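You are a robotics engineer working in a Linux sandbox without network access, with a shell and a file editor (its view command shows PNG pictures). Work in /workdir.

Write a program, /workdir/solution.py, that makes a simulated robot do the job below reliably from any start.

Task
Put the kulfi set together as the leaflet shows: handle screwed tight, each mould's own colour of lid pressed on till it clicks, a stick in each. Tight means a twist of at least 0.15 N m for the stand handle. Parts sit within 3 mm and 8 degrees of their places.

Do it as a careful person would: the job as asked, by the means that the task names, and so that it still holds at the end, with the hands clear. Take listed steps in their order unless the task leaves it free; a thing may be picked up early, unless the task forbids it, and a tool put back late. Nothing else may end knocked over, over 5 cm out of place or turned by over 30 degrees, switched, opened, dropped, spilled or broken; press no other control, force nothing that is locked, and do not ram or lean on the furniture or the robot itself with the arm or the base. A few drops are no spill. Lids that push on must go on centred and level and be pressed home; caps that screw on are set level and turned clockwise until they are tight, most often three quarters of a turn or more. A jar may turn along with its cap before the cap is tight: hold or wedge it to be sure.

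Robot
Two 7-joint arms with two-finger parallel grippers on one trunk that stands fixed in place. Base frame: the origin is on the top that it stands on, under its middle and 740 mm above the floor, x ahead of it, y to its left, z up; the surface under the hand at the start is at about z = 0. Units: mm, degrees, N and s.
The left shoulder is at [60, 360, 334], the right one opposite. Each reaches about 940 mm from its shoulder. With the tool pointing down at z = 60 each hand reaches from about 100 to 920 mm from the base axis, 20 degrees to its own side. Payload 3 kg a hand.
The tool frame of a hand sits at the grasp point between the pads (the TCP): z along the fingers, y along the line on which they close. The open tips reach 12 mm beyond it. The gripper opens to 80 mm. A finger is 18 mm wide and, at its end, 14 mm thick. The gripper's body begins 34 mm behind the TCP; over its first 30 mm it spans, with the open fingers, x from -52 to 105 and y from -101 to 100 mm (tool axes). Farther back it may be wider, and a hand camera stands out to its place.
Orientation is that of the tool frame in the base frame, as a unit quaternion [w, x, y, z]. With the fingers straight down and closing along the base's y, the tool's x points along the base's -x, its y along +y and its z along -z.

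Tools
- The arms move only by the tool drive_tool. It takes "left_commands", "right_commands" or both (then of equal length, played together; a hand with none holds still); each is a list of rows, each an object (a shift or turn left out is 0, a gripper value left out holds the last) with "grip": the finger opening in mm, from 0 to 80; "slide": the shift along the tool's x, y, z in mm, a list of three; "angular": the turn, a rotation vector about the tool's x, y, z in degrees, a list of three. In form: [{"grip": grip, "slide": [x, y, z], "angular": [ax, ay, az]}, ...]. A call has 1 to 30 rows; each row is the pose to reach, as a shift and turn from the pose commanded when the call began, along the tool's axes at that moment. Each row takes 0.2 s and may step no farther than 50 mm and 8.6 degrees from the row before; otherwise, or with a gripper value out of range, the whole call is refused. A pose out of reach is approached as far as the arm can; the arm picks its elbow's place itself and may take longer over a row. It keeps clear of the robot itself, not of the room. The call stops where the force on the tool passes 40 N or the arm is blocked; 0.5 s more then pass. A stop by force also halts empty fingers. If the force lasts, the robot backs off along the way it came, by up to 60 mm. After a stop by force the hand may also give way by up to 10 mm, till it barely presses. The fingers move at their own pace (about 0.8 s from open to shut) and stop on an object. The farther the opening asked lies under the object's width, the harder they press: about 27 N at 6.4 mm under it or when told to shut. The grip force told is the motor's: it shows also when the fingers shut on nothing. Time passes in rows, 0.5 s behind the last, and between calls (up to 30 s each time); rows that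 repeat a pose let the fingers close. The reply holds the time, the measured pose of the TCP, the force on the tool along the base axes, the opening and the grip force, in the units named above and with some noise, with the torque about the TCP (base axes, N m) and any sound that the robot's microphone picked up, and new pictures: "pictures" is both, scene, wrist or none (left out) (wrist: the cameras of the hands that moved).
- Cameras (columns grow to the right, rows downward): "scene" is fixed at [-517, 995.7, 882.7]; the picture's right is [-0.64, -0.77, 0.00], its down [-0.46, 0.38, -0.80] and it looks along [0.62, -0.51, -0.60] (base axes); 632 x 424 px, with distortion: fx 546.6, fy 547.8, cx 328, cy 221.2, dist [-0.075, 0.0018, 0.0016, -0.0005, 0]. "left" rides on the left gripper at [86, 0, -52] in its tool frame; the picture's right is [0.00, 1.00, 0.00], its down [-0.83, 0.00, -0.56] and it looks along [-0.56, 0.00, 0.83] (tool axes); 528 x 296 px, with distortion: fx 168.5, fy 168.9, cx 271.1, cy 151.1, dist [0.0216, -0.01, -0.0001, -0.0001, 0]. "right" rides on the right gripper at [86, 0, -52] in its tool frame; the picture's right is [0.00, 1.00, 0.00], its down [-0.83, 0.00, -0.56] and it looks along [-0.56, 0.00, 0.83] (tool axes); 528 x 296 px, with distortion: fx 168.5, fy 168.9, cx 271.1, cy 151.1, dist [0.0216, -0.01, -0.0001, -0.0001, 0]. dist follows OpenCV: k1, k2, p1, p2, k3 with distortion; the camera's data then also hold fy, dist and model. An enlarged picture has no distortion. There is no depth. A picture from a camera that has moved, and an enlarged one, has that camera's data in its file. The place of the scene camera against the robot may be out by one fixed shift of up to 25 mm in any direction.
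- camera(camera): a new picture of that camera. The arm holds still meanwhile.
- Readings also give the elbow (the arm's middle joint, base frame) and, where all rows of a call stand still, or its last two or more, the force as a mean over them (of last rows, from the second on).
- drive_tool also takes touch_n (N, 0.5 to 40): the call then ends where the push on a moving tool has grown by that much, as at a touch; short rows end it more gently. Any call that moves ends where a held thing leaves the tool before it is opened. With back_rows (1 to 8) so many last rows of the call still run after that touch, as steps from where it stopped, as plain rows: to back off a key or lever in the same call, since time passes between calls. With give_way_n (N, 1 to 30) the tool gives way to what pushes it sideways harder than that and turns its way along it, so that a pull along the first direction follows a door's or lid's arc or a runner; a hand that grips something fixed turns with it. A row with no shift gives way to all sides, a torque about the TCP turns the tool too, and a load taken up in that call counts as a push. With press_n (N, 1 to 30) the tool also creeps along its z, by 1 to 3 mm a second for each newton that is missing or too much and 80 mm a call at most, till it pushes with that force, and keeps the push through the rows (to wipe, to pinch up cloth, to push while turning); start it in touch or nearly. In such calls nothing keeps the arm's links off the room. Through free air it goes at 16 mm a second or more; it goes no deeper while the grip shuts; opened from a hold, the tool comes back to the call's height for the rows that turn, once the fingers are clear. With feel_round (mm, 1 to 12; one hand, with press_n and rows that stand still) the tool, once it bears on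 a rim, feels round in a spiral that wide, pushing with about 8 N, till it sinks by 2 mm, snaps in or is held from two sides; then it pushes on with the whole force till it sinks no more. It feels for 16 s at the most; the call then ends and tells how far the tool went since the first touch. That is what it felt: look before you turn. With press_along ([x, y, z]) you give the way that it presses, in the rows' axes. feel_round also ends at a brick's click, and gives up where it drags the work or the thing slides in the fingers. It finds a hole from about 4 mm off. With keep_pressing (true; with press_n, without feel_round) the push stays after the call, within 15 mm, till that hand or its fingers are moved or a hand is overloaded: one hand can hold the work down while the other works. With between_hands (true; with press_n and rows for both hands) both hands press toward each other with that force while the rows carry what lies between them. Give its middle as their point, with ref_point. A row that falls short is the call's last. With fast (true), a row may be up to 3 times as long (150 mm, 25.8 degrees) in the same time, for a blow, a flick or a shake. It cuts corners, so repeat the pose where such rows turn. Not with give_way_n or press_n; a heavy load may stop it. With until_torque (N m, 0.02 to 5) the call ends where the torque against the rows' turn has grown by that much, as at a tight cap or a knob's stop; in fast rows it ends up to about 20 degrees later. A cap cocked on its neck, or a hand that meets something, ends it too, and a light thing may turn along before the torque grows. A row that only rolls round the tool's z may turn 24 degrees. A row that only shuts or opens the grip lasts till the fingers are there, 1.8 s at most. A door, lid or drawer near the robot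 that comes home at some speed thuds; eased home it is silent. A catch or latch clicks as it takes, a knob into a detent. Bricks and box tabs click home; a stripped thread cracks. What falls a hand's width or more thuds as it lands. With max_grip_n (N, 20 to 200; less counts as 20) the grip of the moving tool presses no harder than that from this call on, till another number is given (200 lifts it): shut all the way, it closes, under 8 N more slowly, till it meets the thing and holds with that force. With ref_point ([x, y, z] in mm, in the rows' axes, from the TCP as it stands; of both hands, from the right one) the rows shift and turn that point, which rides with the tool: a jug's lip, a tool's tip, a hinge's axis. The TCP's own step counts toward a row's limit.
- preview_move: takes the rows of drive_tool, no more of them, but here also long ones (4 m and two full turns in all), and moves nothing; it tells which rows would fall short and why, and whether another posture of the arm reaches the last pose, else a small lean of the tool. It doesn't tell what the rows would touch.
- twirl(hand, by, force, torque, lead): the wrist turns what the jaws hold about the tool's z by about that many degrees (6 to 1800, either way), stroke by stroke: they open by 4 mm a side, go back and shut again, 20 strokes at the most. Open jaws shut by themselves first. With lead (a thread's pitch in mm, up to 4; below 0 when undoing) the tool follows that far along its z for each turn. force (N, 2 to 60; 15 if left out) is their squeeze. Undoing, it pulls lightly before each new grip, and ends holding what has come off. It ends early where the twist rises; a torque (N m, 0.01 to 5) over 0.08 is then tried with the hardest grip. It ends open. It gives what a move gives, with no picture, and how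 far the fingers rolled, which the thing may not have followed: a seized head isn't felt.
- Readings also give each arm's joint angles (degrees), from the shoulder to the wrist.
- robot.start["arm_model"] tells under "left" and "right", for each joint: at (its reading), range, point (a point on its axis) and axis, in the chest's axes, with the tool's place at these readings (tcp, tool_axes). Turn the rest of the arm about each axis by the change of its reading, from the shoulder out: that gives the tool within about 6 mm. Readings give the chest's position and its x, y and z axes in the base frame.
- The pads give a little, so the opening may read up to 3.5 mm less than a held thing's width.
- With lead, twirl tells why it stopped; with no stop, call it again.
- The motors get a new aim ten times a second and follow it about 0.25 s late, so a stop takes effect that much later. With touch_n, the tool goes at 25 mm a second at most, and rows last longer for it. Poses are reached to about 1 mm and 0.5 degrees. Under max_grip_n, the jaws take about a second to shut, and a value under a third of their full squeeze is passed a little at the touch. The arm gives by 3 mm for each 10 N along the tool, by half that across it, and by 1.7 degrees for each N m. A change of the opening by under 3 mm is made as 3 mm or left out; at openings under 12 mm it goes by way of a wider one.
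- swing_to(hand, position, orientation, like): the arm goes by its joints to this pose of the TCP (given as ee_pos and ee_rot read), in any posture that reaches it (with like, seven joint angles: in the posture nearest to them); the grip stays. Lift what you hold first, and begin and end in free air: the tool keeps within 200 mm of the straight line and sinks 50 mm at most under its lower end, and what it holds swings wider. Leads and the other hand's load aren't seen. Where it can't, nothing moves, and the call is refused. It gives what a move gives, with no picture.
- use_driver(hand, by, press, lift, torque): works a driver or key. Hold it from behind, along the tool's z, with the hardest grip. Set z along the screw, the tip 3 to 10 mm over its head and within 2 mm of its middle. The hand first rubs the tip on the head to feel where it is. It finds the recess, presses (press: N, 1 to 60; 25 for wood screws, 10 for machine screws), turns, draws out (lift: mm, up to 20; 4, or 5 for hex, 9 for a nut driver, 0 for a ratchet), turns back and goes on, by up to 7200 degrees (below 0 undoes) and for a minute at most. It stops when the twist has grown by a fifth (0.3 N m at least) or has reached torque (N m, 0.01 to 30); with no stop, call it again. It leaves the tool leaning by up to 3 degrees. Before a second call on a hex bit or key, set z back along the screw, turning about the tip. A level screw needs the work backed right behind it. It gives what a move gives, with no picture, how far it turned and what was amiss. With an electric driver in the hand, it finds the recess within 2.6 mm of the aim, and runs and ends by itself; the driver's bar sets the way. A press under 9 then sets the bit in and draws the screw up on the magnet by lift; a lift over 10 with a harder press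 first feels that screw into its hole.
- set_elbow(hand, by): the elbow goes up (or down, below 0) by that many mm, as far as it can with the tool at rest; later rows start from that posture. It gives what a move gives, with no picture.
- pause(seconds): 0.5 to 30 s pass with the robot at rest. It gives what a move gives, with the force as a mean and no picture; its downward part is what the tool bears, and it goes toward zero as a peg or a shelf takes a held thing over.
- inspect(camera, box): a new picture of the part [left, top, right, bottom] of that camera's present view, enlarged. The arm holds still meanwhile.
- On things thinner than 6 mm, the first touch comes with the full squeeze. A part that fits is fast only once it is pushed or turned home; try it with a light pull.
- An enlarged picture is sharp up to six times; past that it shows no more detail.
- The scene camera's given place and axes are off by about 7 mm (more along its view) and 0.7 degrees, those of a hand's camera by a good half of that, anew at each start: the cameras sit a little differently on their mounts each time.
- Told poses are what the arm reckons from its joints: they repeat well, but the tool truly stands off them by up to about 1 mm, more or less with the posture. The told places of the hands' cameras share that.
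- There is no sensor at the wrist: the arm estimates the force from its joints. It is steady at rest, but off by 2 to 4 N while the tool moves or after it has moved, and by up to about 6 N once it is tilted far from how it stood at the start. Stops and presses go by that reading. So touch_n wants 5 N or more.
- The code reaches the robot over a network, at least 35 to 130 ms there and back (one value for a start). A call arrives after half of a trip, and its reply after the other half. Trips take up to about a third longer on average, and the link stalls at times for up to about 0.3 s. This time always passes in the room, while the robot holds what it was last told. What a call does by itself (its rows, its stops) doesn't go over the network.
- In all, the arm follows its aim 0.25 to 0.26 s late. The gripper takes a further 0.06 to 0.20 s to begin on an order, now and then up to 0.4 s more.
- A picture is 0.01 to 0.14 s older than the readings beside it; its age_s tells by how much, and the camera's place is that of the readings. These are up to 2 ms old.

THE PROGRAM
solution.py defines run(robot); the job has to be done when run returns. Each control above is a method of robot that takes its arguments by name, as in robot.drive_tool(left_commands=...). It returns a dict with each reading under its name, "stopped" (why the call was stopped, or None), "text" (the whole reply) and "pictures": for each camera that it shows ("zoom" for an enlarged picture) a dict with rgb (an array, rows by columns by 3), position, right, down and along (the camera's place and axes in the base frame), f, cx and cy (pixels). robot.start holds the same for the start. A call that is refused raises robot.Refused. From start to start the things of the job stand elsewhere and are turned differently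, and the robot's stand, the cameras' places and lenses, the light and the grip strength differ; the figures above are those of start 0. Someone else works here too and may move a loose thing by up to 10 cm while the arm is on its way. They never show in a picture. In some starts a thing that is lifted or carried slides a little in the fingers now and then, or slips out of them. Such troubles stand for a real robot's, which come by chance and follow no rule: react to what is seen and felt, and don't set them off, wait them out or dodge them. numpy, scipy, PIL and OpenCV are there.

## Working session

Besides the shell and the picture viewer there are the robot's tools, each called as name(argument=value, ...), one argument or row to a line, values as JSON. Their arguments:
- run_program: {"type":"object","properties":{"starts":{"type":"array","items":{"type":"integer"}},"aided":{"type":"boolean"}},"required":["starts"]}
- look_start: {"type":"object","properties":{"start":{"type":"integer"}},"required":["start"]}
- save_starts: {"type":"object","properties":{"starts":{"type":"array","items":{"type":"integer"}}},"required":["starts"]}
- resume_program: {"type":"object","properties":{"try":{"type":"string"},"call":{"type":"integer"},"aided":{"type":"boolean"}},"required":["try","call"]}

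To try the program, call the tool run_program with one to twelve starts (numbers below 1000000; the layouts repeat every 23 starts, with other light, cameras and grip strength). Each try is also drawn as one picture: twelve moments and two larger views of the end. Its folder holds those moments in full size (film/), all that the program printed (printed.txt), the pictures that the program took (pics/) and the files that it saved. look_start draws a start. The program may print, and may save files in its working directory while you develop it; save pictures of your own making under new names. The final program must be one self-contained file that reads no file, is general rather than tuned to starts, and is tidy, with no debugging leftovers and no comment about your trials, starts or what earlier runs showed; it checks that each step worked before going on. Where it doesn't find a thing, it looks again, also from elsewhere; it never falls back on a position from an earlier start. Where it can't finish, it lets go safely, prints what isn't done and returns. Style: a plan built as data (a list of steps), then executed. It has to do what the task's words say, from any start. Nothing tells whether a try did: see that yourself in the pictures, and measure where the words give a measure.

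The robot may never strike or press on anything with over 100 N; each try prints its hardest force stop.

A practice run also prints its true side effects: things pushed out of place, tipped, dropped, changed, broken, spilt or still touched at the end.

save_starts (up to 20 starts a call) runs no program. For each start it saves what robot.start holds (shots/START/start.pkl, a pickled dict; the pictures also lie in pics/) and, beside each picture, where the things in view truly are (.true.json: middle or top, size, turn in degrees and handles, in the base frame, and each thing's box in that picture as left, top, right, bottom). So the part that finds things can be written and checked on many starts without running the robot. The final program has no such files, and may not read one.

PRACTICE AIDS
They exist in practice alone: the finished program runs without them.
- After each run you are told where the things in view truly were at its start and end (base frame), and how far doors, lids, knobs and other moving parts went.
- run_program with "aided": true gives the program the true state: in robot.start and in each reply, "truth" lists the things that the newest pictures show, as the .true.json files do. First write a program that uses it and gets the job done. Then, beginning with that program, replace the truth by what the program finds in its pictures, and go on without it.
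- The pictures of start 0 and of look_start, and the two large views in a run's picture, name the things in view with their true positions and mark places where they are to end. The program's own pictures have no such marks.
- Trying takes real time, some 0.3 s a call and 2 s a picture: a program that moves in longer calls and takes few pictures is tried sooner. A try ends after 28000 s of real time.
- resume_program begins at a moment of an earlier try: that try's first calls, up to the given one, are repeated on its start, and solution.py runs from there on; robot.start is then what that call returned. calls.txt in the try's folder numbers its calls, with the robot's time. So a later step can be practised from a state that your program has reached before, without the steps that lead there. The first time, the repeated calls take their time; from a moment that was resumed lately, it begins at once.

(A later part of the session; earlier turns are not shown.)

```bash
cd /workdir && cat src/d_job.py
```

```text
# -------------------------------------------------------------------------------------- the job

Part = namedtuple('Part', 'grip ledge width force tilt hover entry')
PARTS = {  # height of the grasp, of the face under the fingertips; the grasp's width and force; the most
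    # tilt of the hand while fitting it; how far over its place it is measured, and first meets anything
    'holder': Part(20, 4, 28, 40, 55, 55, 30),
    'handle': Part(82, 0, 30, 40, 5, 50, 6),
    'mould': Part(85, 0, 37.5, 20, 30, 85, 42),
    'lid': Part(24, 13, 13.6, 30, 5, 60, 11),
    'stick': Part(116, 0, 6, 20, 55, 115, 90),
}
SEARCHES = {  # the poses in which a thing may stand, and the heights at which it is looked for
    'base': ([pose()], [2]),
    'holder': ([spin(a) for a in range(0, 60, 5)], [2]),
    'block': ([spin(a) for a in range(0, 180, 3)], [38]),
    'handle': ([pose()], [8, 38, 80]),
    'mould': ([pose()], [8, 38, 80]),
    'lid': ([pose()], [8]),
}
PATTERN = ('pink', 'green', 'yellow') * 2  # anticlockwise, from the seat on the leaflet's right
KIT = [('base', 'white'), ('holder', 'white'), ('block', 'wood'), ('handle', 'black')]
KIT += [(kind, colour) for kind in ('mould', 'lid') for colour in PATTERN]
HOLDER_ON_BASE, HANDLE_ON_STUD, HANDLE_HOME, MOULD_ON_BASE, LID_ON_MOULD, STICK_IN_LID = 44, 70, 66, 6, 75, -71
STATIONS = [(70, 340, 320, 0, 0, 35), (30, 400, 320, 0, 0, 15), (5, 340, 320, 0, 0, 38),
            (-40, 400, 320, 0, 0, 15), (-62, 340, 320, 0, 0, 35), (-62, 340, 320, -70, 0, 20)]
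MORE_STATIONS = [(-45, 500, 340, -30, 0, 20), (-25, 290, 300, 0, 0, 45), (0, 460, 360, 0, 0, 15),
                 (40, 290, 300, 0, 0, 45), (50, 480, 320, 0, 0, 15), (85, 330, 300, 0, 0, 35)]
HOVER = 60
SURE = 0.3


class Job:
    def __init__(self, robot):
        self.robot, self.arm = robot, Arm(robot, 'left')
        self.leaflet = self.block = self.overview = None
        self.stand = {}  # the base and what is fitted on it, by kind or by (kind, seat)
        self.loose, self.decoys = [], []
        self.turned = 0

    # ---- moving

    def things(self, but=()):
        known = FIXTURES + [self.leaflet, self.block, *self.stand.values(), *self.loose]
        return [thing for thing in known if thing and thing not in but]

    def carried(self):
        return [self.arm.load] if self.arm.load else []

    def go(self, goals, hover=0, gap=None):
        """Go over the first of the goals that the arm can both get over and come down to."""
        arm = self.arm
        load = [Thing(thing.kind, arm.hold) for thing in self.carried()]
        room = Room(self.things(), max(arm.gap, gap or 0), load)
        for goal in itertools.islice(goals, 12):
            above = raised(goal, hover)
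            path = room.route(arm.aim, above)
            if path and arm.can_follow(path + [goal]):
                arm.follow(path, gap)
                arm.settle()
                return goal
        raise Trouble('no way there')

    # ---- looking

    def survey(self):
        """Look round from above and take stock of everything loose; look from elsewhere for what is missing."""
        views = []
        for stations in (STATIONS, MORE_STATIONS):
            for station in sorted(stations, reverse=polar(self.arm.aim)[0] > 0):
                try:
                    self.go([from_polar(station)], gap=None if self.arm.load else 80)
                    views.append(self.arm.look())
                except Trouble:
                    self.check_load()
            if views and not self.take_stock(views):
                return

    def take_stock(self, views):
        """Find the things in wide pictures. Returns what is missing."""
        overview = self.overview = Overview(views, self.carried())
        if not self.leaflet:
            stances = [spin(a) for a in range(-90, 91, 3)]
            feet = overview.guesses('leaflet foot', 'white', stances, [2], FIXTURES)
            self.leaflet = Thing('leaflet', feet[0][1].T) if feet else None
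        self.loose = [thing for thing in self.loose if thing.kind == 'stick']
        taken, missing = self.things(), list(KIT)
        for thing in taken + self.carried():
            if (thing.kind, thing.colour) in missing:
                missing.remove((thing.kind, thing.colour))
        guesses = [guess for kind, colour in set(missing)
                   for guess in overview.guesses(kind, colour, *SEARCHES[kind], taken)]
        for likeness, thing in sorted(guesses, key=lambda guess: -guess[0]):
            likeness -= 0.25 * sum(norm(decoy.place - thing.place) < 15 for decoy in self.decoys)
            if likeness < 0.25 or (thing.kind, thing.colour) not in missing or overlaps(thing, self.things()):
                continue
            missing.remove((thing.kind, thing.colour))
            if thing.kind == 'base':
                self.stand['base'] = thing
            elif thing.kind == 'block':
                self.block = thing
                self.loose += [Thing('stick', thing.T @ hole, 'wood') for hole in BLOCK_HOLES]
            else:
                self.loose.append(thing)
        return missing

    def measure(self, view, things, search, spread, frame=None):
        """Fit things to a picture, together; they stay where they were if it doesn't show them."""
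        before = [thing.T for thing in things]
        frame = raised(things[0].T, things[0].shape.bounds[1, 2] / 2) if frame is None else frame
        if fit(view, things, self.things(but=things) + [t for t in self.carried() if t not in things],
               frame, search, spread) < SURE:
            for thing, T in zip(things, before):
                thing.T = T
            return False
        return True

    def measure_standing(self, view, things, reach=8.0, turn=0.0):
        return self.measure(view, things, (reach, reach, 0, 0, 0, turn),
                            (reach, reach, 0.4, 0.02, 0.02, turn + 0.01))

    def measure_load(self, view):
        """Find how the load sits in the fingers now."""
        arm = self.arm
        twist = 4 if arm.load.kind == 'holder' else 0
        frame = pose(view.hand[:3, 3], (0, 0, bearing(view.hand[:3, 1]) - 90))
        arm.load.T = view.hand @ arm.hold
        found = self.measure(view, [arm.load], (4, 1, 7, 0, 8, twist), (1.2, 0.4, 2, 0.4, 2, twist + 0.01), frame)
        arm.hold = inv(view.hand) @ arm.load.T
        return found

    def look_over(self, target, distance, yaws=(0, -30, 30, -60, 60, -90), tilts=(0, 15, 30, 45)):
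        """Put the camera at a distance from the target, facing it."""
        room, goals = Room(self.things(), 80), []
        for tilt, yaw in itertools.product(tilts, yaws):
            T = hand_pose((0, 0, 0), bearing(target - SHOULDER) + yaw, tilt)
            T = pose(target - moved(T @ self.arm.in_hand, np.array([0, -0.1, 1]) * distance)) @ T
            if in_reach(T) and room.clearance(T) > 20:
                goals.append(T)
        self.go(goals, gap=80)

    def look_over_stand(self, distance=190):
        """Measure the base and the holder on it from above."""
        base, holder = self.stand['base'], self.stand.get('holder')
        self.look_over(base.place + (0, 0, 44 if holder else 0), distance)
        self.measure_stand(self.arm.look_at([base, holder or base]), 10, 8 if holder else 30)

    def measure_stand(self, view, reach, turn):
        base, holder = self.stand['base'], self.stand.get('holder')
        lead = holder or base
        before = lead.T
        if not self.measure_standing(view, [lead], reach, turn):
            raise Trouble('the stand is not where it was')
        for thing in self.stand.values():
            if thing is not lead:
                thing.T = lead.T @ inv(before) @ thing.T

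    # ---- handling

    def check_load(self):
        arm = self.arm
        if arm.load and not -4.5 < arm.gap - PARTS[arm.load.kind].width < 2.5:
            lost, arm.load = arm.load, None
            raise Trouble(f'the {lost} is not in the fingers')

    def grasp_pose(self, thing, yaw, tilt):
        part = PARTS[thing.kind]
        tips = 11.5 * np.cos(np.radians(tilt)) + 9 * abs(np.sin(np.radians(tilt)))
        return hand_pose(thing.place + (0, 0, max(part.grip, part.ledge + tips + 0.8)), yaw, tilt)

    def grasps(self, thing, but=()):
        """The ways to take hold of a thing, each with its cost, the best first."""
        room = Room(self.things(but=[thing, *but]), PARTS[thing.kind].width + 12)
        options = []
        for tilt, yaw in itertools.product((0, 15, 25, 35, 45, 52), range(0, 360, 12)):
            T = self.grasp_pose(thing, yaw, tilt)
            options.append((room.rate(T, HOVER, T[:3, 3], 3), T))
        return sorted((option for option in options if option[0] < np.inf), key=lambda option: option[0])

    def placings(self, thing, hold, target, but=()):
        """The poses of the hand that bring a thing, so held, to the target; each with its cost, the best first."""
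        part = PARTS[thing.kind]
        room = Room(self.things(but=[thing, *but]), part.width + 7)
        options = []
        for angle in range(0, 360, 60 if thing.kind == 'holder' else 6):
            T = target @ spin(angle) @ inv(hold)
            options.append((room.rate(T, part.hover, target[:3, 3] + (0, 0, part.entry), 1), T))
        return sorted((option for option in options if option[0] < np.inf), key=lambda option: option[0])

    def take_hold(self, thing, goals, measure):
        """Go over the thing, measure it, come down and shut the fingers on it."""
        arm, part = self.arm, PARTS[thing.kind]
        goal = self.go(goals, HOVER, part.width + 12)
        measure()
        goal = self.grasp_pose(thing, bearing(goal[:3, 1]) - 90, polar(goal)[5])
        arm.follow(sweep(arm.aim, raised(goal, 28)))
        arm.follow([raised(goal, height) for height in (22, 16, 10, 5, 2, 0)], touch_n=10)
        arm.grip(0, max_grip_n=part.force)
        if not -4.5 < arm.gap - part.width < 2.5:
            self.let_go(part.width + 12)
            raise Trouble(f'the fingers missed the {thing}')

    def let_go(self, gap, rise=HOVER):
        self.arm.load = None
        self.arm.grip(gap)
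        self.arm.move(raised(self.arm.aim, rise))

    def pick(self, thing, goals):
        arm = self.arm

        def measure():
            if not self.measure_standing(arm.look_at([thing]), [thing], turn=6 * (thing.kind == 'holder')):
                self.decoys.append(thing)
                raise Trouble(f'the {thing} is not where it was')

        self.take_hold(thing, goals, measure)
        self.loose.remove(thing)
        arm.load, arm.hold = thing, inv(arm.pose) @ thing.T
        arm.hold[1, 3] = 0
        arm.follow(sweep(arm.aim, raised(arm.aim, 55 if thing.kind == 'stick' else 25), step=12))
        self.check_load()

    def lower(self, goal, entry):
        """Feel the way down to the goal. Returns how far over it the hand met something."""
        arm, heights = self.arm, [entry + 5]
        while heights[-1] > -7:
            heights.append(heights[-1] - (4.5 if 20 < heights[-1] < entry - 6 else 1.5))
        arm.follow(sweep(arm.aim, raised(goal, heights[0]), step=20))
        arm.drive([raised(goal, height) for height in heights[1:]], touch_n=7)
        self.check_load()
        height = arm.pose[2, 3] - goal[2, 3]
        arm.aim = raised(goal, height)
        return height

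    def free_spots(self, near, avoid=()):
        """Places on the bare table, in easy reach and well clear of things."""
        points = self.overview.points(2)[::3, ::3]
        radius = norm((points - SHOULDER)[..., :2], axis=-1)
        room = np.minimum(distance_to(self.things(), points), self.leaflet.distance(points) - 40)
        for place in avoid:
            room = np.minimum(room, norm((points - place)[..., :2], axis=-1) - 86)
        room -= near.shape.radius
        cost = 0.05 * norm(points - near.place, axis=-1) + np.maximum(0, 60 - room) + abs(radius - 400) / 15
        cost[(radius < 325) | (radius > 600) | (room < 8) | (self.overview.bare(150)[::3, ::3] < 0.4)] = np.inf
        for _ in range(8):
            spot = points.reshape(-1, 3)[cost.argmin()] * (1, 1, 0)
            if cost.min() < np.inf:
                yield pose(spot)
            cost[norm(points - spot, axis=-1) < 45] = np.inf

    def set_down(self, avoid=()):
        """Stand the load on a free spot of the table."""
        arm, thing = self.arm, self.arm.load
        part = PARTS[thing.kind]
        goals = (T for spot in self.free_spots(thing, avoid) for _, T in self.placings(thing, arm.hold, spot)[:2])
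        goal = self.go(goals, 30)
        spot = upright(goal @ arm.hold)
        self.measure_load(arm.look_at([thing]))
        self.lower(self.steer(spot), 6)
        thing.T = upright(pose((0, 0, -thing.place[2])) @ thing.T)
        self.loose.append(thing)
        self.let_go(part.width + 12)
        return thing

    def steer(self, target, period=None):
        """The pose of the hand that brings the load to the target with the least turn about its axis."""
        off = bearing((inv(target) @ self.arm.aim @ self.arm.hold)[:3, 0])
        return target @ spin(off if period is None else period * round(off / period)) @ inv(self.arm.hold)

    def fetch(self, kind, colour, target, but=()):
        """Take up a part so that it can be brought to the target, by way of a free spot if need be."""
        arm, part = self.arm, PARTS[kind]

        def fitting_cost(thing, hold):
            tilt = abs(polar(target @ inv(hold))[5])
            options = self.placings(thing, hold, target, but) if tilt <= part.tilt else []
            return options[0][0] if options else np.inf

        for _ in range(3):
            if arm.load and (arm.load.kind, arm.load.colour) == (kind, colour):
                if fitting_cost(arm.load, arm.hold) < np.inf:
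                    return
            if arm.load:
                self.set_down()
            choices = [(thing, self.grasps(thing)) for thing in self.loose
                       if (thing.kind, thing.colour) == (kind, colour)]
            choices = [choice for choice in choices if choice[1]]
            if not choices:
                raise Trouble(f'no {kind} can be taken')
            thing, grasps = min(choices, key=lambda choice: choice[1][0][0])
            grasps = grasps[:60 if kind == 'holder' else 10]
            self.pick(thing, [T for _, T in sorted(
                grasps, key=lambda grasp: grasp[0] + min(12, fitting_cost(thing, inv(grasp[1]) @ thing.T)))])
        raise Trouble(f'the {kind} cannot be brought to its place')

    def bring(self, target, supports, measure, leeway=(-3, 2.5)):
        """Carry the load over its place, measure both, and lower it till it rests there."""
        arm, thing = self.arm, self.arm.load
        part, period = PARTS[thing.kind], 60 if thing.kind == 'holder' else None
        options = self.placings(thing, arm.hold, target(), supports)
        if thing.kind == 'handle':
            options.sort(key=lambda option: abs(polar(option[1])[3] - 50))
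        self.go((T for _, T in options), part.hover)
        for nudge in ((0, 0, 0), (0, 0, 0), (1.2, 0, 0), (-0.6, 1, 0), (-0.6, -1, 0)):
            for _ in range(3):
                self.check_load()
                view = arm.look_at([thing] + supports)
                self.measure_load(view)
                measure(view)
                goal = pose(nudge) @ self.steer(target(), period)
                change = inv(arm.aim) @ raised(goal, part.hover)
                arm.move(raised(goal, part.hover))
                if lean(change) < 3 and norm(change[:3, 3]) < 7:
                    break
            if leeway[0] < self.lower(goal, part.entry) < leeway[1]:
                return goal
            arm.move(raised(goal, part.hover))
        raise Trouble(f'the {thing} does not go into its place')

    def leave(self, key, target):
        """Let go of the load in its place on the stand, and rise."""
        thing = self.stand[key] = self.arm.load
        thing.T = target @ spin(bearing((inv(target) @ thing.T)[:3, 0]))
        self.let_go(PARTS[thing.kind].width + 7)
        return thing

    def confirm(self, key, sway=0.0):
        """See that a part stands where it was left."""
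        thing = self.stand[key]
        frame = pose((*thing.place[:2], 92))
        before = thing.T
        seen = self.measure(self.arm.look_at([thing]), [thing], (3, 3, 0, sway, sway, 0),
                            (1.5, 1.5, 0.7, sway + 0.4, sway + 0.4, 0.01), frame)
        if not seen or norm((inv(frame) @ thing.T @ inv(before) @ frame)[:3, 3]) > 3.5:
            del self.stand[key]
            raise Trouble(f'the {thing} is not in its place')

    # ---- the steps

    def park_right_arm(self):
        arm = Arm(self.robot, 'right')
        for goal in (np.r_[arm.aim[:2, 3], 430], np.array([295, -275, 700])):
            way = goal - arm.aim[:3, 3]
            arm.follow([pose(share * way) @ arm.aim for share in eased(norm(way) / 45)])

    def find_parts(self):
        self.survey()
        if not (self.leaflet and self.block and self.stand):
            raise Trouble('the leaflet, the sticks or the base is not to be seen')

    def calibrate(self):
        """Learn how the camera sits on the hand, from the holder seen from several sides."""
        arm, sightings = self.arm, []
        holder = next((thing for thing in self.loose if thing.kind == 'holder'), None)
        if not holder:
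            raise Trouble('the holder is not to be seen')
        for distance, yaws, tilts in ((320, (0, -25, 25), (0, 15, 30)), (220, (60, 40, 20), (0, 15, 30)),
                                      (220, (0, -20, 20), (25, 15)), (220, (-75, -55, -95), (0, 15, 30)),
                                      (220, (-140, -120, -100), (0, 15, 30))):
            self.look_over(holder.place, distance, yaws, tilts)
            view = arm.look_at([holder], 16)
            if not self.measure(view, [holder], (12, 12, 0, 0, 0, 4), (9, 9, 4, 1, 1, 4)):
                raise Trouble('the holder is not where it was')
            sightings.append((view, holder.T))
            holder.T = upright(raised(holder.T, -holder.place[2]))
        if np.ptp([T[:2, 3] for _, T in sightings], axis=0).max() > 14:
            raise Trouble('the holder was moved')
        arm.mount = solve_mount(sightings)
        self.leaflet, self.block, self.stand, self.loose = None, None, {}, []
        self.take_stock([View(view.picture, arm.mount, arm.in_hand, view.gap) for view in self.overview.views])

    def seat_holder(self):
        arm = self.arm
        if arm.load:
            self.set_down()
        self.look_over_stand()
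        base = self.stand['base']
        target = functools.partial(raised, base.T, HOLDER_ON_BASE)
        self.fetch('holder', 'white', target(), [base])
        self.bring(target, [base], lambda view: None)
        self.leave('holder', target())
        self.look_over_stand()

    def work_spot(self):
        """Where the stand is best worked on, and the loose things in the straight way there."""
        start = self.stand['base'].place
        others = self.things(but=self.stand.values())
        movable = [thing for thing in self.loose if thing.kind != 'stick']
        points = self.overview.points(2)[::3, ::3].reshape(-1, 3)
        radius = norm((points - SHOULDER)[:, :2], axis=1)
        keep = (abs(radius - 440) < 75) & (self.overview.bare(150)[::3, ::3].ravel() > 0.3)
        keep &= norm(points - start, axis=1) < 400
        points, radius = points[keep], radius[keep]
        ways = start + (0, 0, 2) + np.linspace(0.2, 1, 17)[:, None, None] * (points - start) * (1, 1, 0)
        blocked = np.array([thing.distance(ways).min(0) < 93 for thing in movable])
        cost = 60 * blocked.sum(0) + 0.03 * norm(points - start, axis=1) + 0.2 * np.maximum(0, 385 - radius)
        cost += 0.6 * np.maximum(0, 150 - self.leaflet.distance(points))
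        cost += sum(0.4 * np.maximum(0, (125 if t.kind == 'lid' else 105) - t.distance(points)) for t in self.loose)
        cost += 1000 * (distance_to([t for t in others if t not in movable], ways).min(0) < 88)
        best = cost.argmin()
        return points[best] * (1, 1, 0), [thing for thing, hit in zip(movable, blocked[:, best]) if hit]

    def slide_stand(self):
        """Slide the stand by its hub to where the hand can work on it from straight above."""
        arm, base, holder = self.arm, self.stand['base'], self.stand['holder']
        if arm.load:
            self.set_down()
        spot, in_the_way = self.work_spot()
        for thing in in_the_way:
            self.pick(thing, [T for _, T in self.grasps(thing)])
            self.set_down(avoid=np.linspace(base.place, spot, 9))
        for _ in range(4):
            way = (spot - base.place) * (1, 1, 0)
            if norm(way) < 12:
                break
            room = Room(self.things(but=[base, holder]), 44)

            def share_of_way(T):
                steps = ((s, pose(s * way) @ T) for s in np.linspace(0.1, 1, 10))
                return next((s - 0.1 for s, U in steps if room.rate(U, HOVER, U[:3, 3], 6) == np.inf), 1)

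            grasps = sorted(self.grasps(holder, [base])[:30], key=lambda g: g[0] - 10 * share_of_way(g[1]))
            self.take_hold(holder, [T for _, T in grasps], lambda: self.measure_stand(arm.look_at([holder]), 6, 4))
            way = way * share_of_way(arm.aim)
            before = arm.pose
            stopped = arm.drive([pose(share * way) @ raised(arm.aim, 1) for share in eased(norm(way) / 14)])
            for thing in (base, holder):
                thing.T = pose((arm.pose - before)[:3, 3] * (1, 1, 0)) @ thing.T
            self.let_go(PARTS['holder'].width + 12)
            if stopped:
                raise Trouble(f'the stand does not slide: {stopped}')
        else:
            raise Trouble('the stand does not get to the work spot')
        right = bearing(self.leaflet.T[:3, 0]) - 90
        holder.T = holder.T @ spin(60 * round((right - bearing(holder.T[:3, 0])) / 60))
        base.T = raised(holder.T, -HOLDER_ON_BASE)
        self.look_over_stand()

    def turn_handle(self):
        """One clockwise stroke, pressing so that the stand can't turn along. Returns the twist at its end."""
        arm, handle = self.arm, self.stand['handle']
        start, axis = arm.aim, pose(handle.place)
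        arm.follow([raised(start, -depth) for depth in (2, 4.5, 7)])
        rest, stroke = arm.twist, polar(start)[3] + 160
        path = [raised(axis @ spin(-angle) @ inv(axis) @ start, -7 - angle / 360)
                for angle in stroke * eased(stroke / 8.3)]
        stopped = arm.drive(path, until_torque=0.42)
        twist = arm.twist - rest
        self.turned += polar(start)[3] - polar(arm.pose)[3]
        if not stopped:
            arm.follow([raised(arm.aim, 7)])
        height = max(HANDLE_HOME, HANDLE_ON_STUD - self.turned / 360)
        handle.T = raised(self.stand['holder'].T, height - HOLDER_ON_BASE)
        self.let_go(PARTS['handle'].width + 12, 35)
        return twist

    def start_handle(self):
        holder = self.stand['holder']

        def target():
            return raised(holder.T, HANDLE_ON_STUD - HOLDER_ON_BASE)

        self.fetch('handle', 'black', target(), [holder])
        self.bring(target, [holder], lambda view: self.measure_stand(view, 6, 3))
        self.stand['handle'], self.arm.load, self.turned = self.arm.load, None, 0
        self.turn_handle()

    def tighten_handle(self):
        arm, holder, handle = self.arm, self.stand['holder'], self.stand['handle']
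        heading, twist = None, 0

        def measure():
            self.measure_stand(arm.look_at([holder, handle]), 6, 8)

        for _ in range(14):
            yaw = bearing(handle.place - SHOULDER) + 68
            self.go([self.grasp_pose(handle, yaw, 0)], 35, PARTS['handle'].width + 12)
            measure()
            if twist > 0.25 and abs(wrapped(bearing(holder.T[:3, 0]) - heading)) < 10:
                return
            heading = bearing(holder.T[:3, 0])
            goal = self.grasp_pose(handle, yaw, 0)
            arm.follow(sweep(arm.aim, raised(goal, 20)) + [raised(goal, height) for height in (12, 5, 0)])
            arm.grip(0, max_grip_n=PARTS['handle'].force)
            twist = self.turn_handle()
        raise Trouble('the handle does not get tight')

    def put_mould(self, seat):
        holder = self.stand['holder']

        def target():
            return holder.T @ pose(SEATS[seat] + (0, 0, MOULD_ON_BASE - HOLDER_ON_BASE))

        self.fetch('mould', PATTERN[seat], target())
        self.bring(target, [holder], lambda view: self.measure_stand(view, 6, 3))
        self.leave(('mould', seat), target())
        self.confirm(('mould', seat))

    def put_on(self, kind, colour, support, height, leeway):
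        """Bring a lid or a stick to its place on the part that takes it."""
        def target():
            top = moved(support.T, np.array([0, 0, support.shape.height]))
            return pose(top + (0, 0, height - support.shape.height))

        def measure(view):
            frame = pose(moved(support.T, np.array([0, 0, support.shape.height])))
            if not self.measure(view, [support], (4, 4, 0, 0, 0, 0), (2, 2, 0.4, 0.2, 0.2, 0.01), frame):
                raise Trouble('the stand is not where it was')

        self.fetch(kind, colour, target(), [support])
        return self.bring(target, [support], measure, leeway), target()

    def put_lid(self, seat):
        arm = self.arm
        goal, target = self.put_on('lid', PATTERN[seat], self.stand['mould', seat], LID_ON_MOULD, (-2, 5))
        clicked = 'snap' in arm.text
        for force in (20, 28):
            if not clicked:
                arm.drive([raised(arm.aim, -depth) for depth in range(1, 17)], touch_n=force)
                clicked = 'snap' in arm.text
                arm.aim = raised(goal, arm.pose[2, 3] - goal[2, 3])
        if not clicked:
            arm.move(raised(goal, HOVER))
            raise Trouble('the lid does not click')
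        self.leave(('lid', seat), target)
        self.confirm(('lid', seat))

    def put_stick(self, seat):
        _, target = self.put_on('stick', 'wood', self.stand['lid', seat], STICK_IN_LID, (-5, 4))
        self.leave(('stick', seat), target)
        self.confirm(('stick', seat), sway=4)

    def stand_back(self):
        self.go([from_polar(station) for station in STATIONS[1:]], gap=80)

    # ---- when things go wrong

    def recover(self):
        arm = self.arm
        try:
            self.check_load()
        except Trouble as trouble:
            print(trouble)
        if arm.aim[2, 3] < 200:
            arm.drive(sweep(arm.aim, raised(arm.aim, HOVER)))
        self.survey()

    def give_up(self):
        """Put down what is in the hand and leave the hand clear."""
        for action in ([self.set_down] if self.arm.load else []) + [self.stand_back]:
            try:
                action()
            except (Trouble, self.robot.Refused) as trouble:
                print(trouble)


# ------------------------------------------------------------------------------------- the plan

Step = namedtuple('Step', 'name action arguments', defaults=[()])
PLAN = [
    Step('lift the right arm out of the way', Job.park_right_arm),
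    Step('find the parts', Job.find_parts),
    Step('calibrate the camera', Job.calibrate),
    Step('seat the holder on the base', Job.seat_holder),
    Step('slide the stand into easy reach', Job.slide_stand),
    Step('start the handle on its stud', Job.start_handle),
    Step('screw the handle tight', Job.tighten_handle),
    *[Step(f'stand a {colour} mould in seat {k + 1}', Job.put_mould, (k,)) for k, colour in enumerate(PATTERN)],
    *[Step(f'press a {colour} lid on mould {k + 1}', Job.put_lid, (k,)) for k, colour in enumerate(PATTERN)],
    *[Step(f'put a stick in lid {k + 1}', Job.put_stick, (k,)) for k in range(6)],
    Step('take the hand clear', Job.stand_back),
]
TRIES = 4


def run(robot):
    job, to_do, failures = Job(robot), list(PLAN), dict.fromkeys(PLAN, 0)
    while to_do and failures[to_do[0]] < TRIES:
        step = to_do[0]
        try:
            if failures[step]:
                job.recover()
            step.action(job, *step.arguments)
            to_do.pop(0)
        except (Trouble, robot.Refused) as trouble:
            print(f'{step.name}: {trouble}')
            failures[step] += 1
    if to_do:
        job.give_up()
        print('Not done: ' + '; '.join(step.name for step in to_do))
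    else:
        print('The kulfi set is put together.')
```

```bash
cd /workdir && cat dev/dbg.py dev/build dev/last dev/grid.py
```

```text
# ======== development diagnostics
import pickle, time, traceback
np.set_printoptions(precision=1, suppress=True, linewidth=220)
_log = open('log.txt', 'w'); _state = dict(t=0, n=0, truth=None, cpu=time.process_time()); _fits = []
_print = print
def log(*a): _log.write(f"{_state['t']:.0f} " + ' '.join(str(x) for x in a) + '\n'); _log.flush()
def print(*a): log('PRINT', *a); _print(*[str(x)[:160] for x in a])
_NAME = {'base':'kulfi stand base','holder':'mould holder','mould':'kulfi mould','lid':'mould lid','handle':'stand handle','stick':'bamboo stick'}
class _Robot:
    def __init__(s, r): s._r = r; s.start = r.start; s.Refused = r.Refused
    def __getattr__(s, name):
        f = getattr(s._r, name)
        def call(**kw):
            try: r = f(**kw)
            except s.Refused as e: log('REFUSED', name, e); raise
            _state['n'] += 1; _state['t'] = r.get('time_s', _state['t'])
            if name in ('camera', 'inspect'): _state['truth'] = r.get('truth')
            heard = [l for l in r['text'].split('\n') if l.startswith('heard')]
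            if r.get('stopped') or heard: log(f"  #{_state['n']} stop", str(r.get('stopped'))[:90], heard, 'z', r['left_ee_pos'][2], 'F', r['left_force'], 'gap', r['left_finger_gap'])
            if name == 'preview_move' and 'fall short' in r['text']: log('  preview', r['text'][:260].replace('\n', ' '))
            if name == 'swing_to': log('  settle')
            return r
        return call
def _truth(th):
    T = _state['truth']
    if not T or th.kind not in _NAME: return ''
    c = moved(th.T, th.shape.bounds.mean(0)); T = [t for t in T if t['name'] == _NAME[th.kind]]
    if not T: return ''
    t = min(T, key=lambda t: norm(t['centre'] - c))
    if norm(t['centre'] - c) > 25: return ''
    return f"| err {c - t['centre']} tilt {t['tilt']}" + (f" yaw {wrapped(bearing(th.T[:3,0]) - t['yaw'], 0, 60):.1f}" if th.kind in ('base', 'holder') else '')
_fit = fit
def fit(view, things, others, frame, search, spread):
    T0 = [t.T for t in things]; q = _fit(view, things, others, frame, search, spread)
    d = inv(frame) @ things[0].T @ inv(T0[0]) @ frame; k = len(_fits)
    _fits.append(dict(n=_state['n'], picture=view.picture, camera=view.camera, hand=view.hand, gap=view.gap, things=[(t.kind, T, t.colour) for t, T in zip(things, T0)], after=[t.T for t in things], others=[(t.kind, t.T) for t in others], frame=frame, search=search, spread=spread, q=q))
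    log(f"  fit{k} #{_state['n']} {things[0]} q={q:.2f} d={d[:3,3]} {Rotation.from_matrix(d[:3,:3]).as_rotvec(degrees=True)} {_truth(things[0])}")
    return q
def _wrap(cls, name, text):
    f = getattr(cls, name)
    def g(self, *a, **k):
        r = f(self, *a, **k); log(' ', name, text(self, r, *a)); return r
    setattr(cls, name, g)
_wrap(Job, 'go', lambda s, r, *a: f"{polar(r).round().astype(int)} q={np.round(s.arm.joints).astype(int)} off={s.arm.pose[:3,3]-s.arm.aim[:3,3]}")
_wrap(Job, 'lower', lambda s, r, *a: f'{r:.1f}')
_wrap(Job, 'take_hold', lambda s, r, th, *a: f'{th} at {th.place} gap {s.arm.gap}')
_wrap(Job, 'turn_handle', lambda s, r, *a: f'twist {r:.2f} turned {s.turned:.0f}')
_wrap(Job, 'work_spot', lambda s, r, *a: f'{r[0]} {[str(t) for t in r[1]]} leaflet {s.leaflet.distance(r[0]):.0f}')
_wrap(Job, 'calibrate', lambda s, r, *a: f"{s.arm.mount[:3,3]} {Rotation.from_matrix(s.arm.mount[:3,:3]).as_rotvec(degrees=True).round(2).tolist()}")
_stocks = []
def _stock(s, r, views):
    _stocks.append(dict(n=_state['n'], views=[(v.picture, v.gap) for v in views], mount=s.arm.mount, in_hand=s.arm.in_hand, things=[(t.kind, t.T, t.colour) for t in s.things()]))
    return f'missing {r} ' + ' '.join(f"{t.kind[0]}{(t.colour or '-')[0]}({t.place[0]:.0f},{t.place[1]:.0f}{',L' if lean(t.T) > 30 else ''})" for t in s.things()[len(FIXTURES):] if t.kind != 'stick' or lean(t.T) > 30)
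_wrap(Job, 'take_stock', _stock)
def _step(step):
    def action(job, *a):
        log(f"STEP #{_state['n']}", step.name, f"cpu {time.process_time() - _state['cpu']:.0f}"); return step.action(job, *a)
    return Step(step.name, action, step.arguments)
PLAN = [_step(s) for s in PLAN][:STOP_AFTER]
_run = run
def run(robot):
    try: _run(_Robot(robot))
    except Exception: log(traceback.format_exc()); raise
    finally: pickle.dump(dict(fits=_fits, stocks=_stocks), open('debug.pkl', 'wb'))
#!/bin/bash
cd /workdir; cat src/a_geometry.py src/b_vision.py src/c_arm.py src/d_job.py > src/all.py
if [ "$1" = final ]; then cp src/all.py solution.py; else (cat src/all.py; echo "STOP_AFTER = ${1:-99}"; cat dev/dbg.py) > solution.py; fi
python3 -m py_compile solution.py && wc -l src/all.py
ls -d /workdir/runs/* | tail -1
import sys, cv2, numpy as np
# grid.py out cols scale files...
out,cols,sc=sys.argv[1],int(sys.argv[2]),float(sys.argv[3]); fs=sys.argv[4:]
ims=[]
for f in fs:
    im=cv2.imread(f); im=cv2.resize(im,None,fx=sc,fy=sc,interpolation=cv2.INTER_CUBIC if sc>1 else cv2.INTER_AREA)
    cv2.putText(im,f.split('/')[-1][:-4],(3,14),0,0.45,(0,255,255),1); ims.append(im)
h=max(i.shape[0] for i in ims); w=max(i.shape[1] for i in ims)
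rows=-(-len(ims)//cols); M=np.zeros((rows*h,cols*w,3),np.uint8)
for k,i in enumerate(ims): M[k//cols*h:k//cols*h+i.shape[0],k%cols*w:k%cols*w+i.shape[1]]=i
cv2.imwrite(out,M)
```

```bash
cd /workdir && dev/build
```

```text
1253 src/all.py
```

run_program(
  starts=[19,1,3,5],
  aided=true,
)

```text
start 19: the program ran to its end; ended at 544 s after 365 calls; force stops 0; side effects: none; picture: runs/017_start19/film.png
truly, at the start (base frame, mm): kulfi stand base middle [229.0, 209.0, 37.0], turned -78.0 degrees; mould holder middle [456.0, 126.0, 11.0], turned -69.0 degrees; kulfi mould middle [275.0, 355.0, 43.0], turned -89.0 degrees; bamboo stick middle [110.0, -31.0, 67.0], turned -69.0 degrees; kulfi mould middle [385.0, 394.0, 43.0], turned -83.0 degrees; bamboo stick middle [123.0, -63.0, 67.0], turned -69.0 degrees; kulfi mould middle [156.0, 515.0, 43.0], turned -114.0 degrees; bamboo stick middle [135.0, -94.0, 67.0], turned -69.0 degrees; kulfi mould middle [429.0, 522.0, 43.0], turned -64.0 degrees; bamboo stick middle [148.0, -126.0, 67.0], turned -69.0 degrees; kulfi mould middle [292.0, 518.0, 43.0], turned -64.0 degrees; bamboo stick middle [160.0, -158.0, 67.0], turned -69.0 degrees; kulfi mould middle [308.0, 603.0, 43.0], turned -97.0 degrees; bamboo stick middle [172.0, -189.0, 67.0], turned -69.0 degrees; stand handle middle [201.0, 410.0, 44.0], turned -118.0 degrees; mould lid middle [194.0, 41.0, 10.0], turned -90.0 degrees
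truly, at the end (base frame, mm): kulfi stand base middle [374.0, 110.0, 37.0], turned 125.0 degrees; mould holder middle [373.0, 110.0, 55.0], turned 125.0 degrees; kulfi mould middle [275.0, 355.0, 43.0], turned -89.0 degrees; bamboo stick middle [110.0, -31.0, 67.0], turned -69.0 degrees; kulfi mould middle [385.0, 394.0, 43.0], turned -83.0 degrees; bamboo stick middle [123.0, -63.0, 67.0], turned -69.0 degrees; kulfi mould middle [156.0, 515.0, 43.0], turned -114.0 degrees; bamboo stick middle [135.0, -94.0, 67.0], turned -69.0 degrees; kulfi mould middle [429.0, 522.0, 43.0], turned -64.0 degrees; bamboo stick middle [148.0, -126.0, 67.0], turned -69.0 degrees; kulfi mould middle [292.0, 518.0, 43.0], turned -64.0 degrees; bamboo stick middle [160.0, -158.0, 67.0], turned -69.0 degrees; kulfi mould middle [308.0, 603.0, 43.0], turned -97.0 degrees; bamboo stick middle [172.0, -189.0, 67.0], turned -69.0 degrees; stand handle middle [374.0, 110.0, 110.0], turned 58.0 degrees; mould lid middle [194.0, 41.0, 10.0], turned -90.0 degrees
screw the handle tight: the handle does not get tight
screw the handle tight: the stand is not where it was
screw the handle tight: the stand is not where it was
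screw the handle tight: the stand is not where it was
Not done: screw the handle tight; stand a pink mould in seat 1; stand a green mould in seat 2; stand a yellow mould in seat 3; stand a pink mould in seat 4; sta

start 1: the program ran to its end; ended at 140 s after 109 calls; force stops 0; side effects: none; picture: runs/017_start1/film.png
truly, at the start (base frame, mm): kulfi stand base middle [237.0, 322.0, 37.0], turned -124.0 degrees; mould holder middle [455.0, 429.0, 11.0], turned -89.0 degrees; kulfi mould middle [319.0, 512.0, 43.0], turned -126.0 degrees; bamboo stick middle [155.0, 135.0, 67.0], turned -100.0 degrees; kulfi mould middle [250.0, 499.0, 43.0], turned -89.0 degrees; bamboo stick middle [149.0, 102.0, 67.0], turned -100.0 degrees; bamboo stick middle [143.0, 68.0, 67.0], turned -100.0 degrees; kulfi mould middle [275.0, 587.0, 43.0], turned -71.0 degrees; bamboo stick middle [137.0, 35.0, 67.0], turned -100.0 degrees; kulfi mould middle [383.0, 685.0, 43.0], turned -99.0 degrees; bamboo stick middle [131.0, 1.0, 67.0], turned -100.0 degrees; bamboo stick middle [126.0, -32.0, 67.0], turned -100.0 degrees; mould lid middle [272.0, 109.0, 10.0], turned -55.0 degrees; mould lid middle [360.0, 162.0, 10.0], turned -57.0 degrees; mould lid middle [258.0, 30.0, 10.0], turned -99.0 degrees; mould lid middle [245.0, -70.0, 10.0], turned -60.0 degrees
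truly, at the end (base frame, mm): kulfi stand base middle [237.0, 322.0, 37.0], turned -124.0 degrees; mould holder middle [455.0, 429.0, 11.0], turned -89.0 degrees; kulfi mould middle [319.0, 512.0, 43.0], turned -126.0 degrees; bamboo stick middle [155.0, 135.0, 67.0], turned -100.0 degrees; kulfi mould middle [250.0, 499.0, 43.0], turned -89.0 degrees; bamboo stick middle [149.0, 102.0, 67.0], turned -100.0 degrees; kulfi mould middle [174.0, 628.0, 43.0], turned -72.0 degrees; bamboo stick middle [143.0, 68.0, 67.0], turned -100.0 degrees; kulfi mould middle [275.0, 587.0, 43.0], turned -71.0 degrees; bamboo stick middle [137.0, 35.0, 67.0], turned -100.0 degrees; kulfi mould middle [383.0, 685.0, 43.0], turned -99.0 degrees; bamboo stick middle [131.0, 1.0, 67.0], turned -100.0 degrees; kulfi mould middle [266.0, 785.0, 43.0], turned -64.0 degrees; bamboo stick middle [126.0, -32.0, 67.0], turned -100.0 degrees; stand handle middle [55.0, 557.0, 44.0], turned -110.0 degrees; mould lid middle [272.0, 109.0, 10.0], turned -55.0 degrees
seat the holder on the base: the stand is not where it was
seat the holder on the base: the stand is not where it was
seat the holder on the base: the stand is not where it was
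seat the holder on the base: the stand is not where it was
Not done: seat the holder on the base; slide the stand into easy reach; start the handle on its stud; screw the handle tight; stand a pink mould in seat 1; stan

start 3: the program ran to its end; ended at 444 s after 337 calls; force stops 0; side effects: none; picture: runs/017_start3/film.png
truly, at the start (base frame, mm): kulfi stand base middle [224.0, 332.0, 37.0], turned -98.0 degrees; mould holder middle [432.0, 311.0, 11.0], turned -78.0 degrees; kulfi mould middle [182.0, 476.0, 43.0], turned -62.0 degrees; bamboo stick middle [187.0, 133.0, 67.0], turned -96.0 degrees; kulfi mould middle [395.0, 600.0, 43.0], turned -128.0 degrees; bamboo stick middle [183.0, 99.0, 67.0], turned -96.0 degrees; kulfi mould middle [188.0, 647.0, 43.0], turned -105.0 degrees; bamboo stick middle [180.0, 65.0, 67.0], turned -96.0 degrees; kulfi mould middle [436.0, 679.0, 43.0], turned -57.0 degrees; bamboo stick middle [176.0, 31.0, 67.0], turned -96.0 degrees; kulfi mould middle [199.0, 735.0, 43.0], turned -74.0 degrees; bamboo stick middle [173.0, -3.0, 67.0], turned -96.0 degrees; kulfi mould middle [307.0, 643.0, 43.0], turned -58.0 degrees; bamboo stick middle [169.0, -37.0, 67.0], turned -96.0 degrees; stand handle middle [112.0, 646.0, 44.0], turned -57.0 degrees; mould lid middle [283.0, 199.0, 10.0], turned -96.0 degrees
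truly, at the end (base frame, mm): kulfi stand base middle [224.0, 332.0, 37.0], turned -98.0 degrees; mould holder middle [33.0, 755.0, 11.0], turned -4.0 degrees; kulfi mould middle [182.0, 476.0, 43.0], turned -62.0 degrees; bamboo stick middle [187.0, 133.0, 67.0], turned -96.0 degrees; kulfi mould middle [395.0, 600.0, 43.0], turned -128.0 degrees; bamboo stick middle [183.0, 99.0, 67.0], turned -96.0 degrees; kulfi mould middle [188.0, 647.0, 43.0], turned -105.0 degrees; bamboo stick middle [180.0, 65.0, 67.0], turned -96.0 degrees; kulfi mould middle [436.0, 679.0, 43.0], turned -57.0 degrees; bamboo stick middle [176.0, 31.0, 67.0], turned -96.0 degrees; kulfi mould middle [199.0, 735.0, 43.0], turned -74.0 degrees; bamboo stick middle [173.0, -3.0, 67.0], turned -96.0 degrees; kulfi mould middle [307.0, 643.0, 43.0], turned -58.0 degrees; bamboo stick middle [169.0, -37.0, 67.0], turned -96.0 degrees; stand handle middle [112.0, 646.0, 44.0], turned -57.0 degrees; mould lid middle [283.0, 199.0, 10.0], turned -96.0 degrees
seat the holder on the base: the holder cannot be brought to its place
seat the holder on the base: the holder cannot be brought to its place
seat the holder on the base: the holder cannot be brought to its place
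seat the holder on the base: the holder cannot be brought to its place
Not done: seat the holder on the base; slide the stand into easy reach; start the handle on its stud; screw the handle tight; stand a pink mould in seat 1; stan

start 5: the program ran to its end; ended at 235 s after 175 calls; force stops 0; side effects: none; picture: runs/017_start5/film.png
truly, at the start (base frame, mm): kulfi stand base middle [237.0, 359.0, 37.0], turned -72.0 degrees; mould holder middle [443.0, 253.0, 11.0], turned -87.0 degrees; kulfi mould middle [313.0, 525.0, 43.0], turned -119.0 degrees; bamboo stick middle [165.0, 138.0, 67.0], turned -81.0 degrees; kulfi mould middle [435.0, 536.0, 43.0], turned -78.0 degrees; bamboo stick middle [170.0, 104.0, 67.0], turned -81.0 degrees; kulfi mould middle [264.0, 638.0, 43.0], turned -71.0 degrees; bamboo stick middle [176.0, 71.0, 67.0], turned -81.0 degrees; kulfi mould middle [390.0, 669.0, 43.0], turned -89.0 degrees; bamboo stick middle [181.0, 37.0, 67.0], turned -81.0 degrees; kulfi mould middle [222.0, 774.0, 43.0], turned -119.0 degrees; bamboo stick middle [187.0, 4.0, 67.0], turned -81.0 degrees; kulfi mould middle [378.0, 744.0, 43.0], turned -51.0 degrees; bamboo stick middle [192.0, -30.0, 67.0], turned -81.0 degrees; mould lid middle [275.0, 134.0, 10.0], turned -71.0 degrees; mould lid middle [392.0, 107.0, 10.0], turned -84.0 degrees
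truly, at the end (base frame, mm): kulfi stand base middle [235.0, 358.0, 37.0], turned -75.0 degrees; mould holder middle [61.0, 758.0, 11.0], turned -23.0 degrees; kulfi mould middle [313.0, 525.0, 43.0], turned -119.0 degrees; bamboo stick middle [165.0, 138.0, 67.0], turned -81.0 degrees; kulfi mould middle [435.0, 536.0, 43.0], turned -78.0 degrees; bamboo stick middle [170.0, 104.0, 67.0], turned -81.0 degrees; kulfi mould middle [264.0, 638.0, 43.0], turned -71.0 degrees; bamboo stick middle [176.0, 71.0, 67.0], turned -81.0 degrees; kulfi mould middle [390.0, 669.0, 43.0], turned -89.0 degrees; bamboo stick middle [181.0, 37.0, 67.0], turned -81.0 degrees; kulfi mould middle [222.0, 774.0, 43.0], turned -119.0 degrees; bamboo stick middle [187.0, 4.0, 67.0], turned -81.0 degrees; kulfi mould middle [378.0, 744.0, 43.0], turned -51.0 degrees; bamboo stick middle [192.0, -30.0, 67.0], turned -81.0 degrees; stand handle middle [101.0, 554.0, 44.0], turned -122.0 degrees; mould lid middle [275.0, 134.0, 10.0], turned -71.0 degrees
seat the holder on the base: the holder does not go into its place
seat the holder on the base: the stand is not where it was
seat the holder on the base: the stand is not where it was
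seat the holder on the base: the stand is not where it was
Not done: seat the holder on the base; slide the stand into easy reach; start the handle on its stud; screw the handle tight; stand a pink mould in seat 1; stan
```

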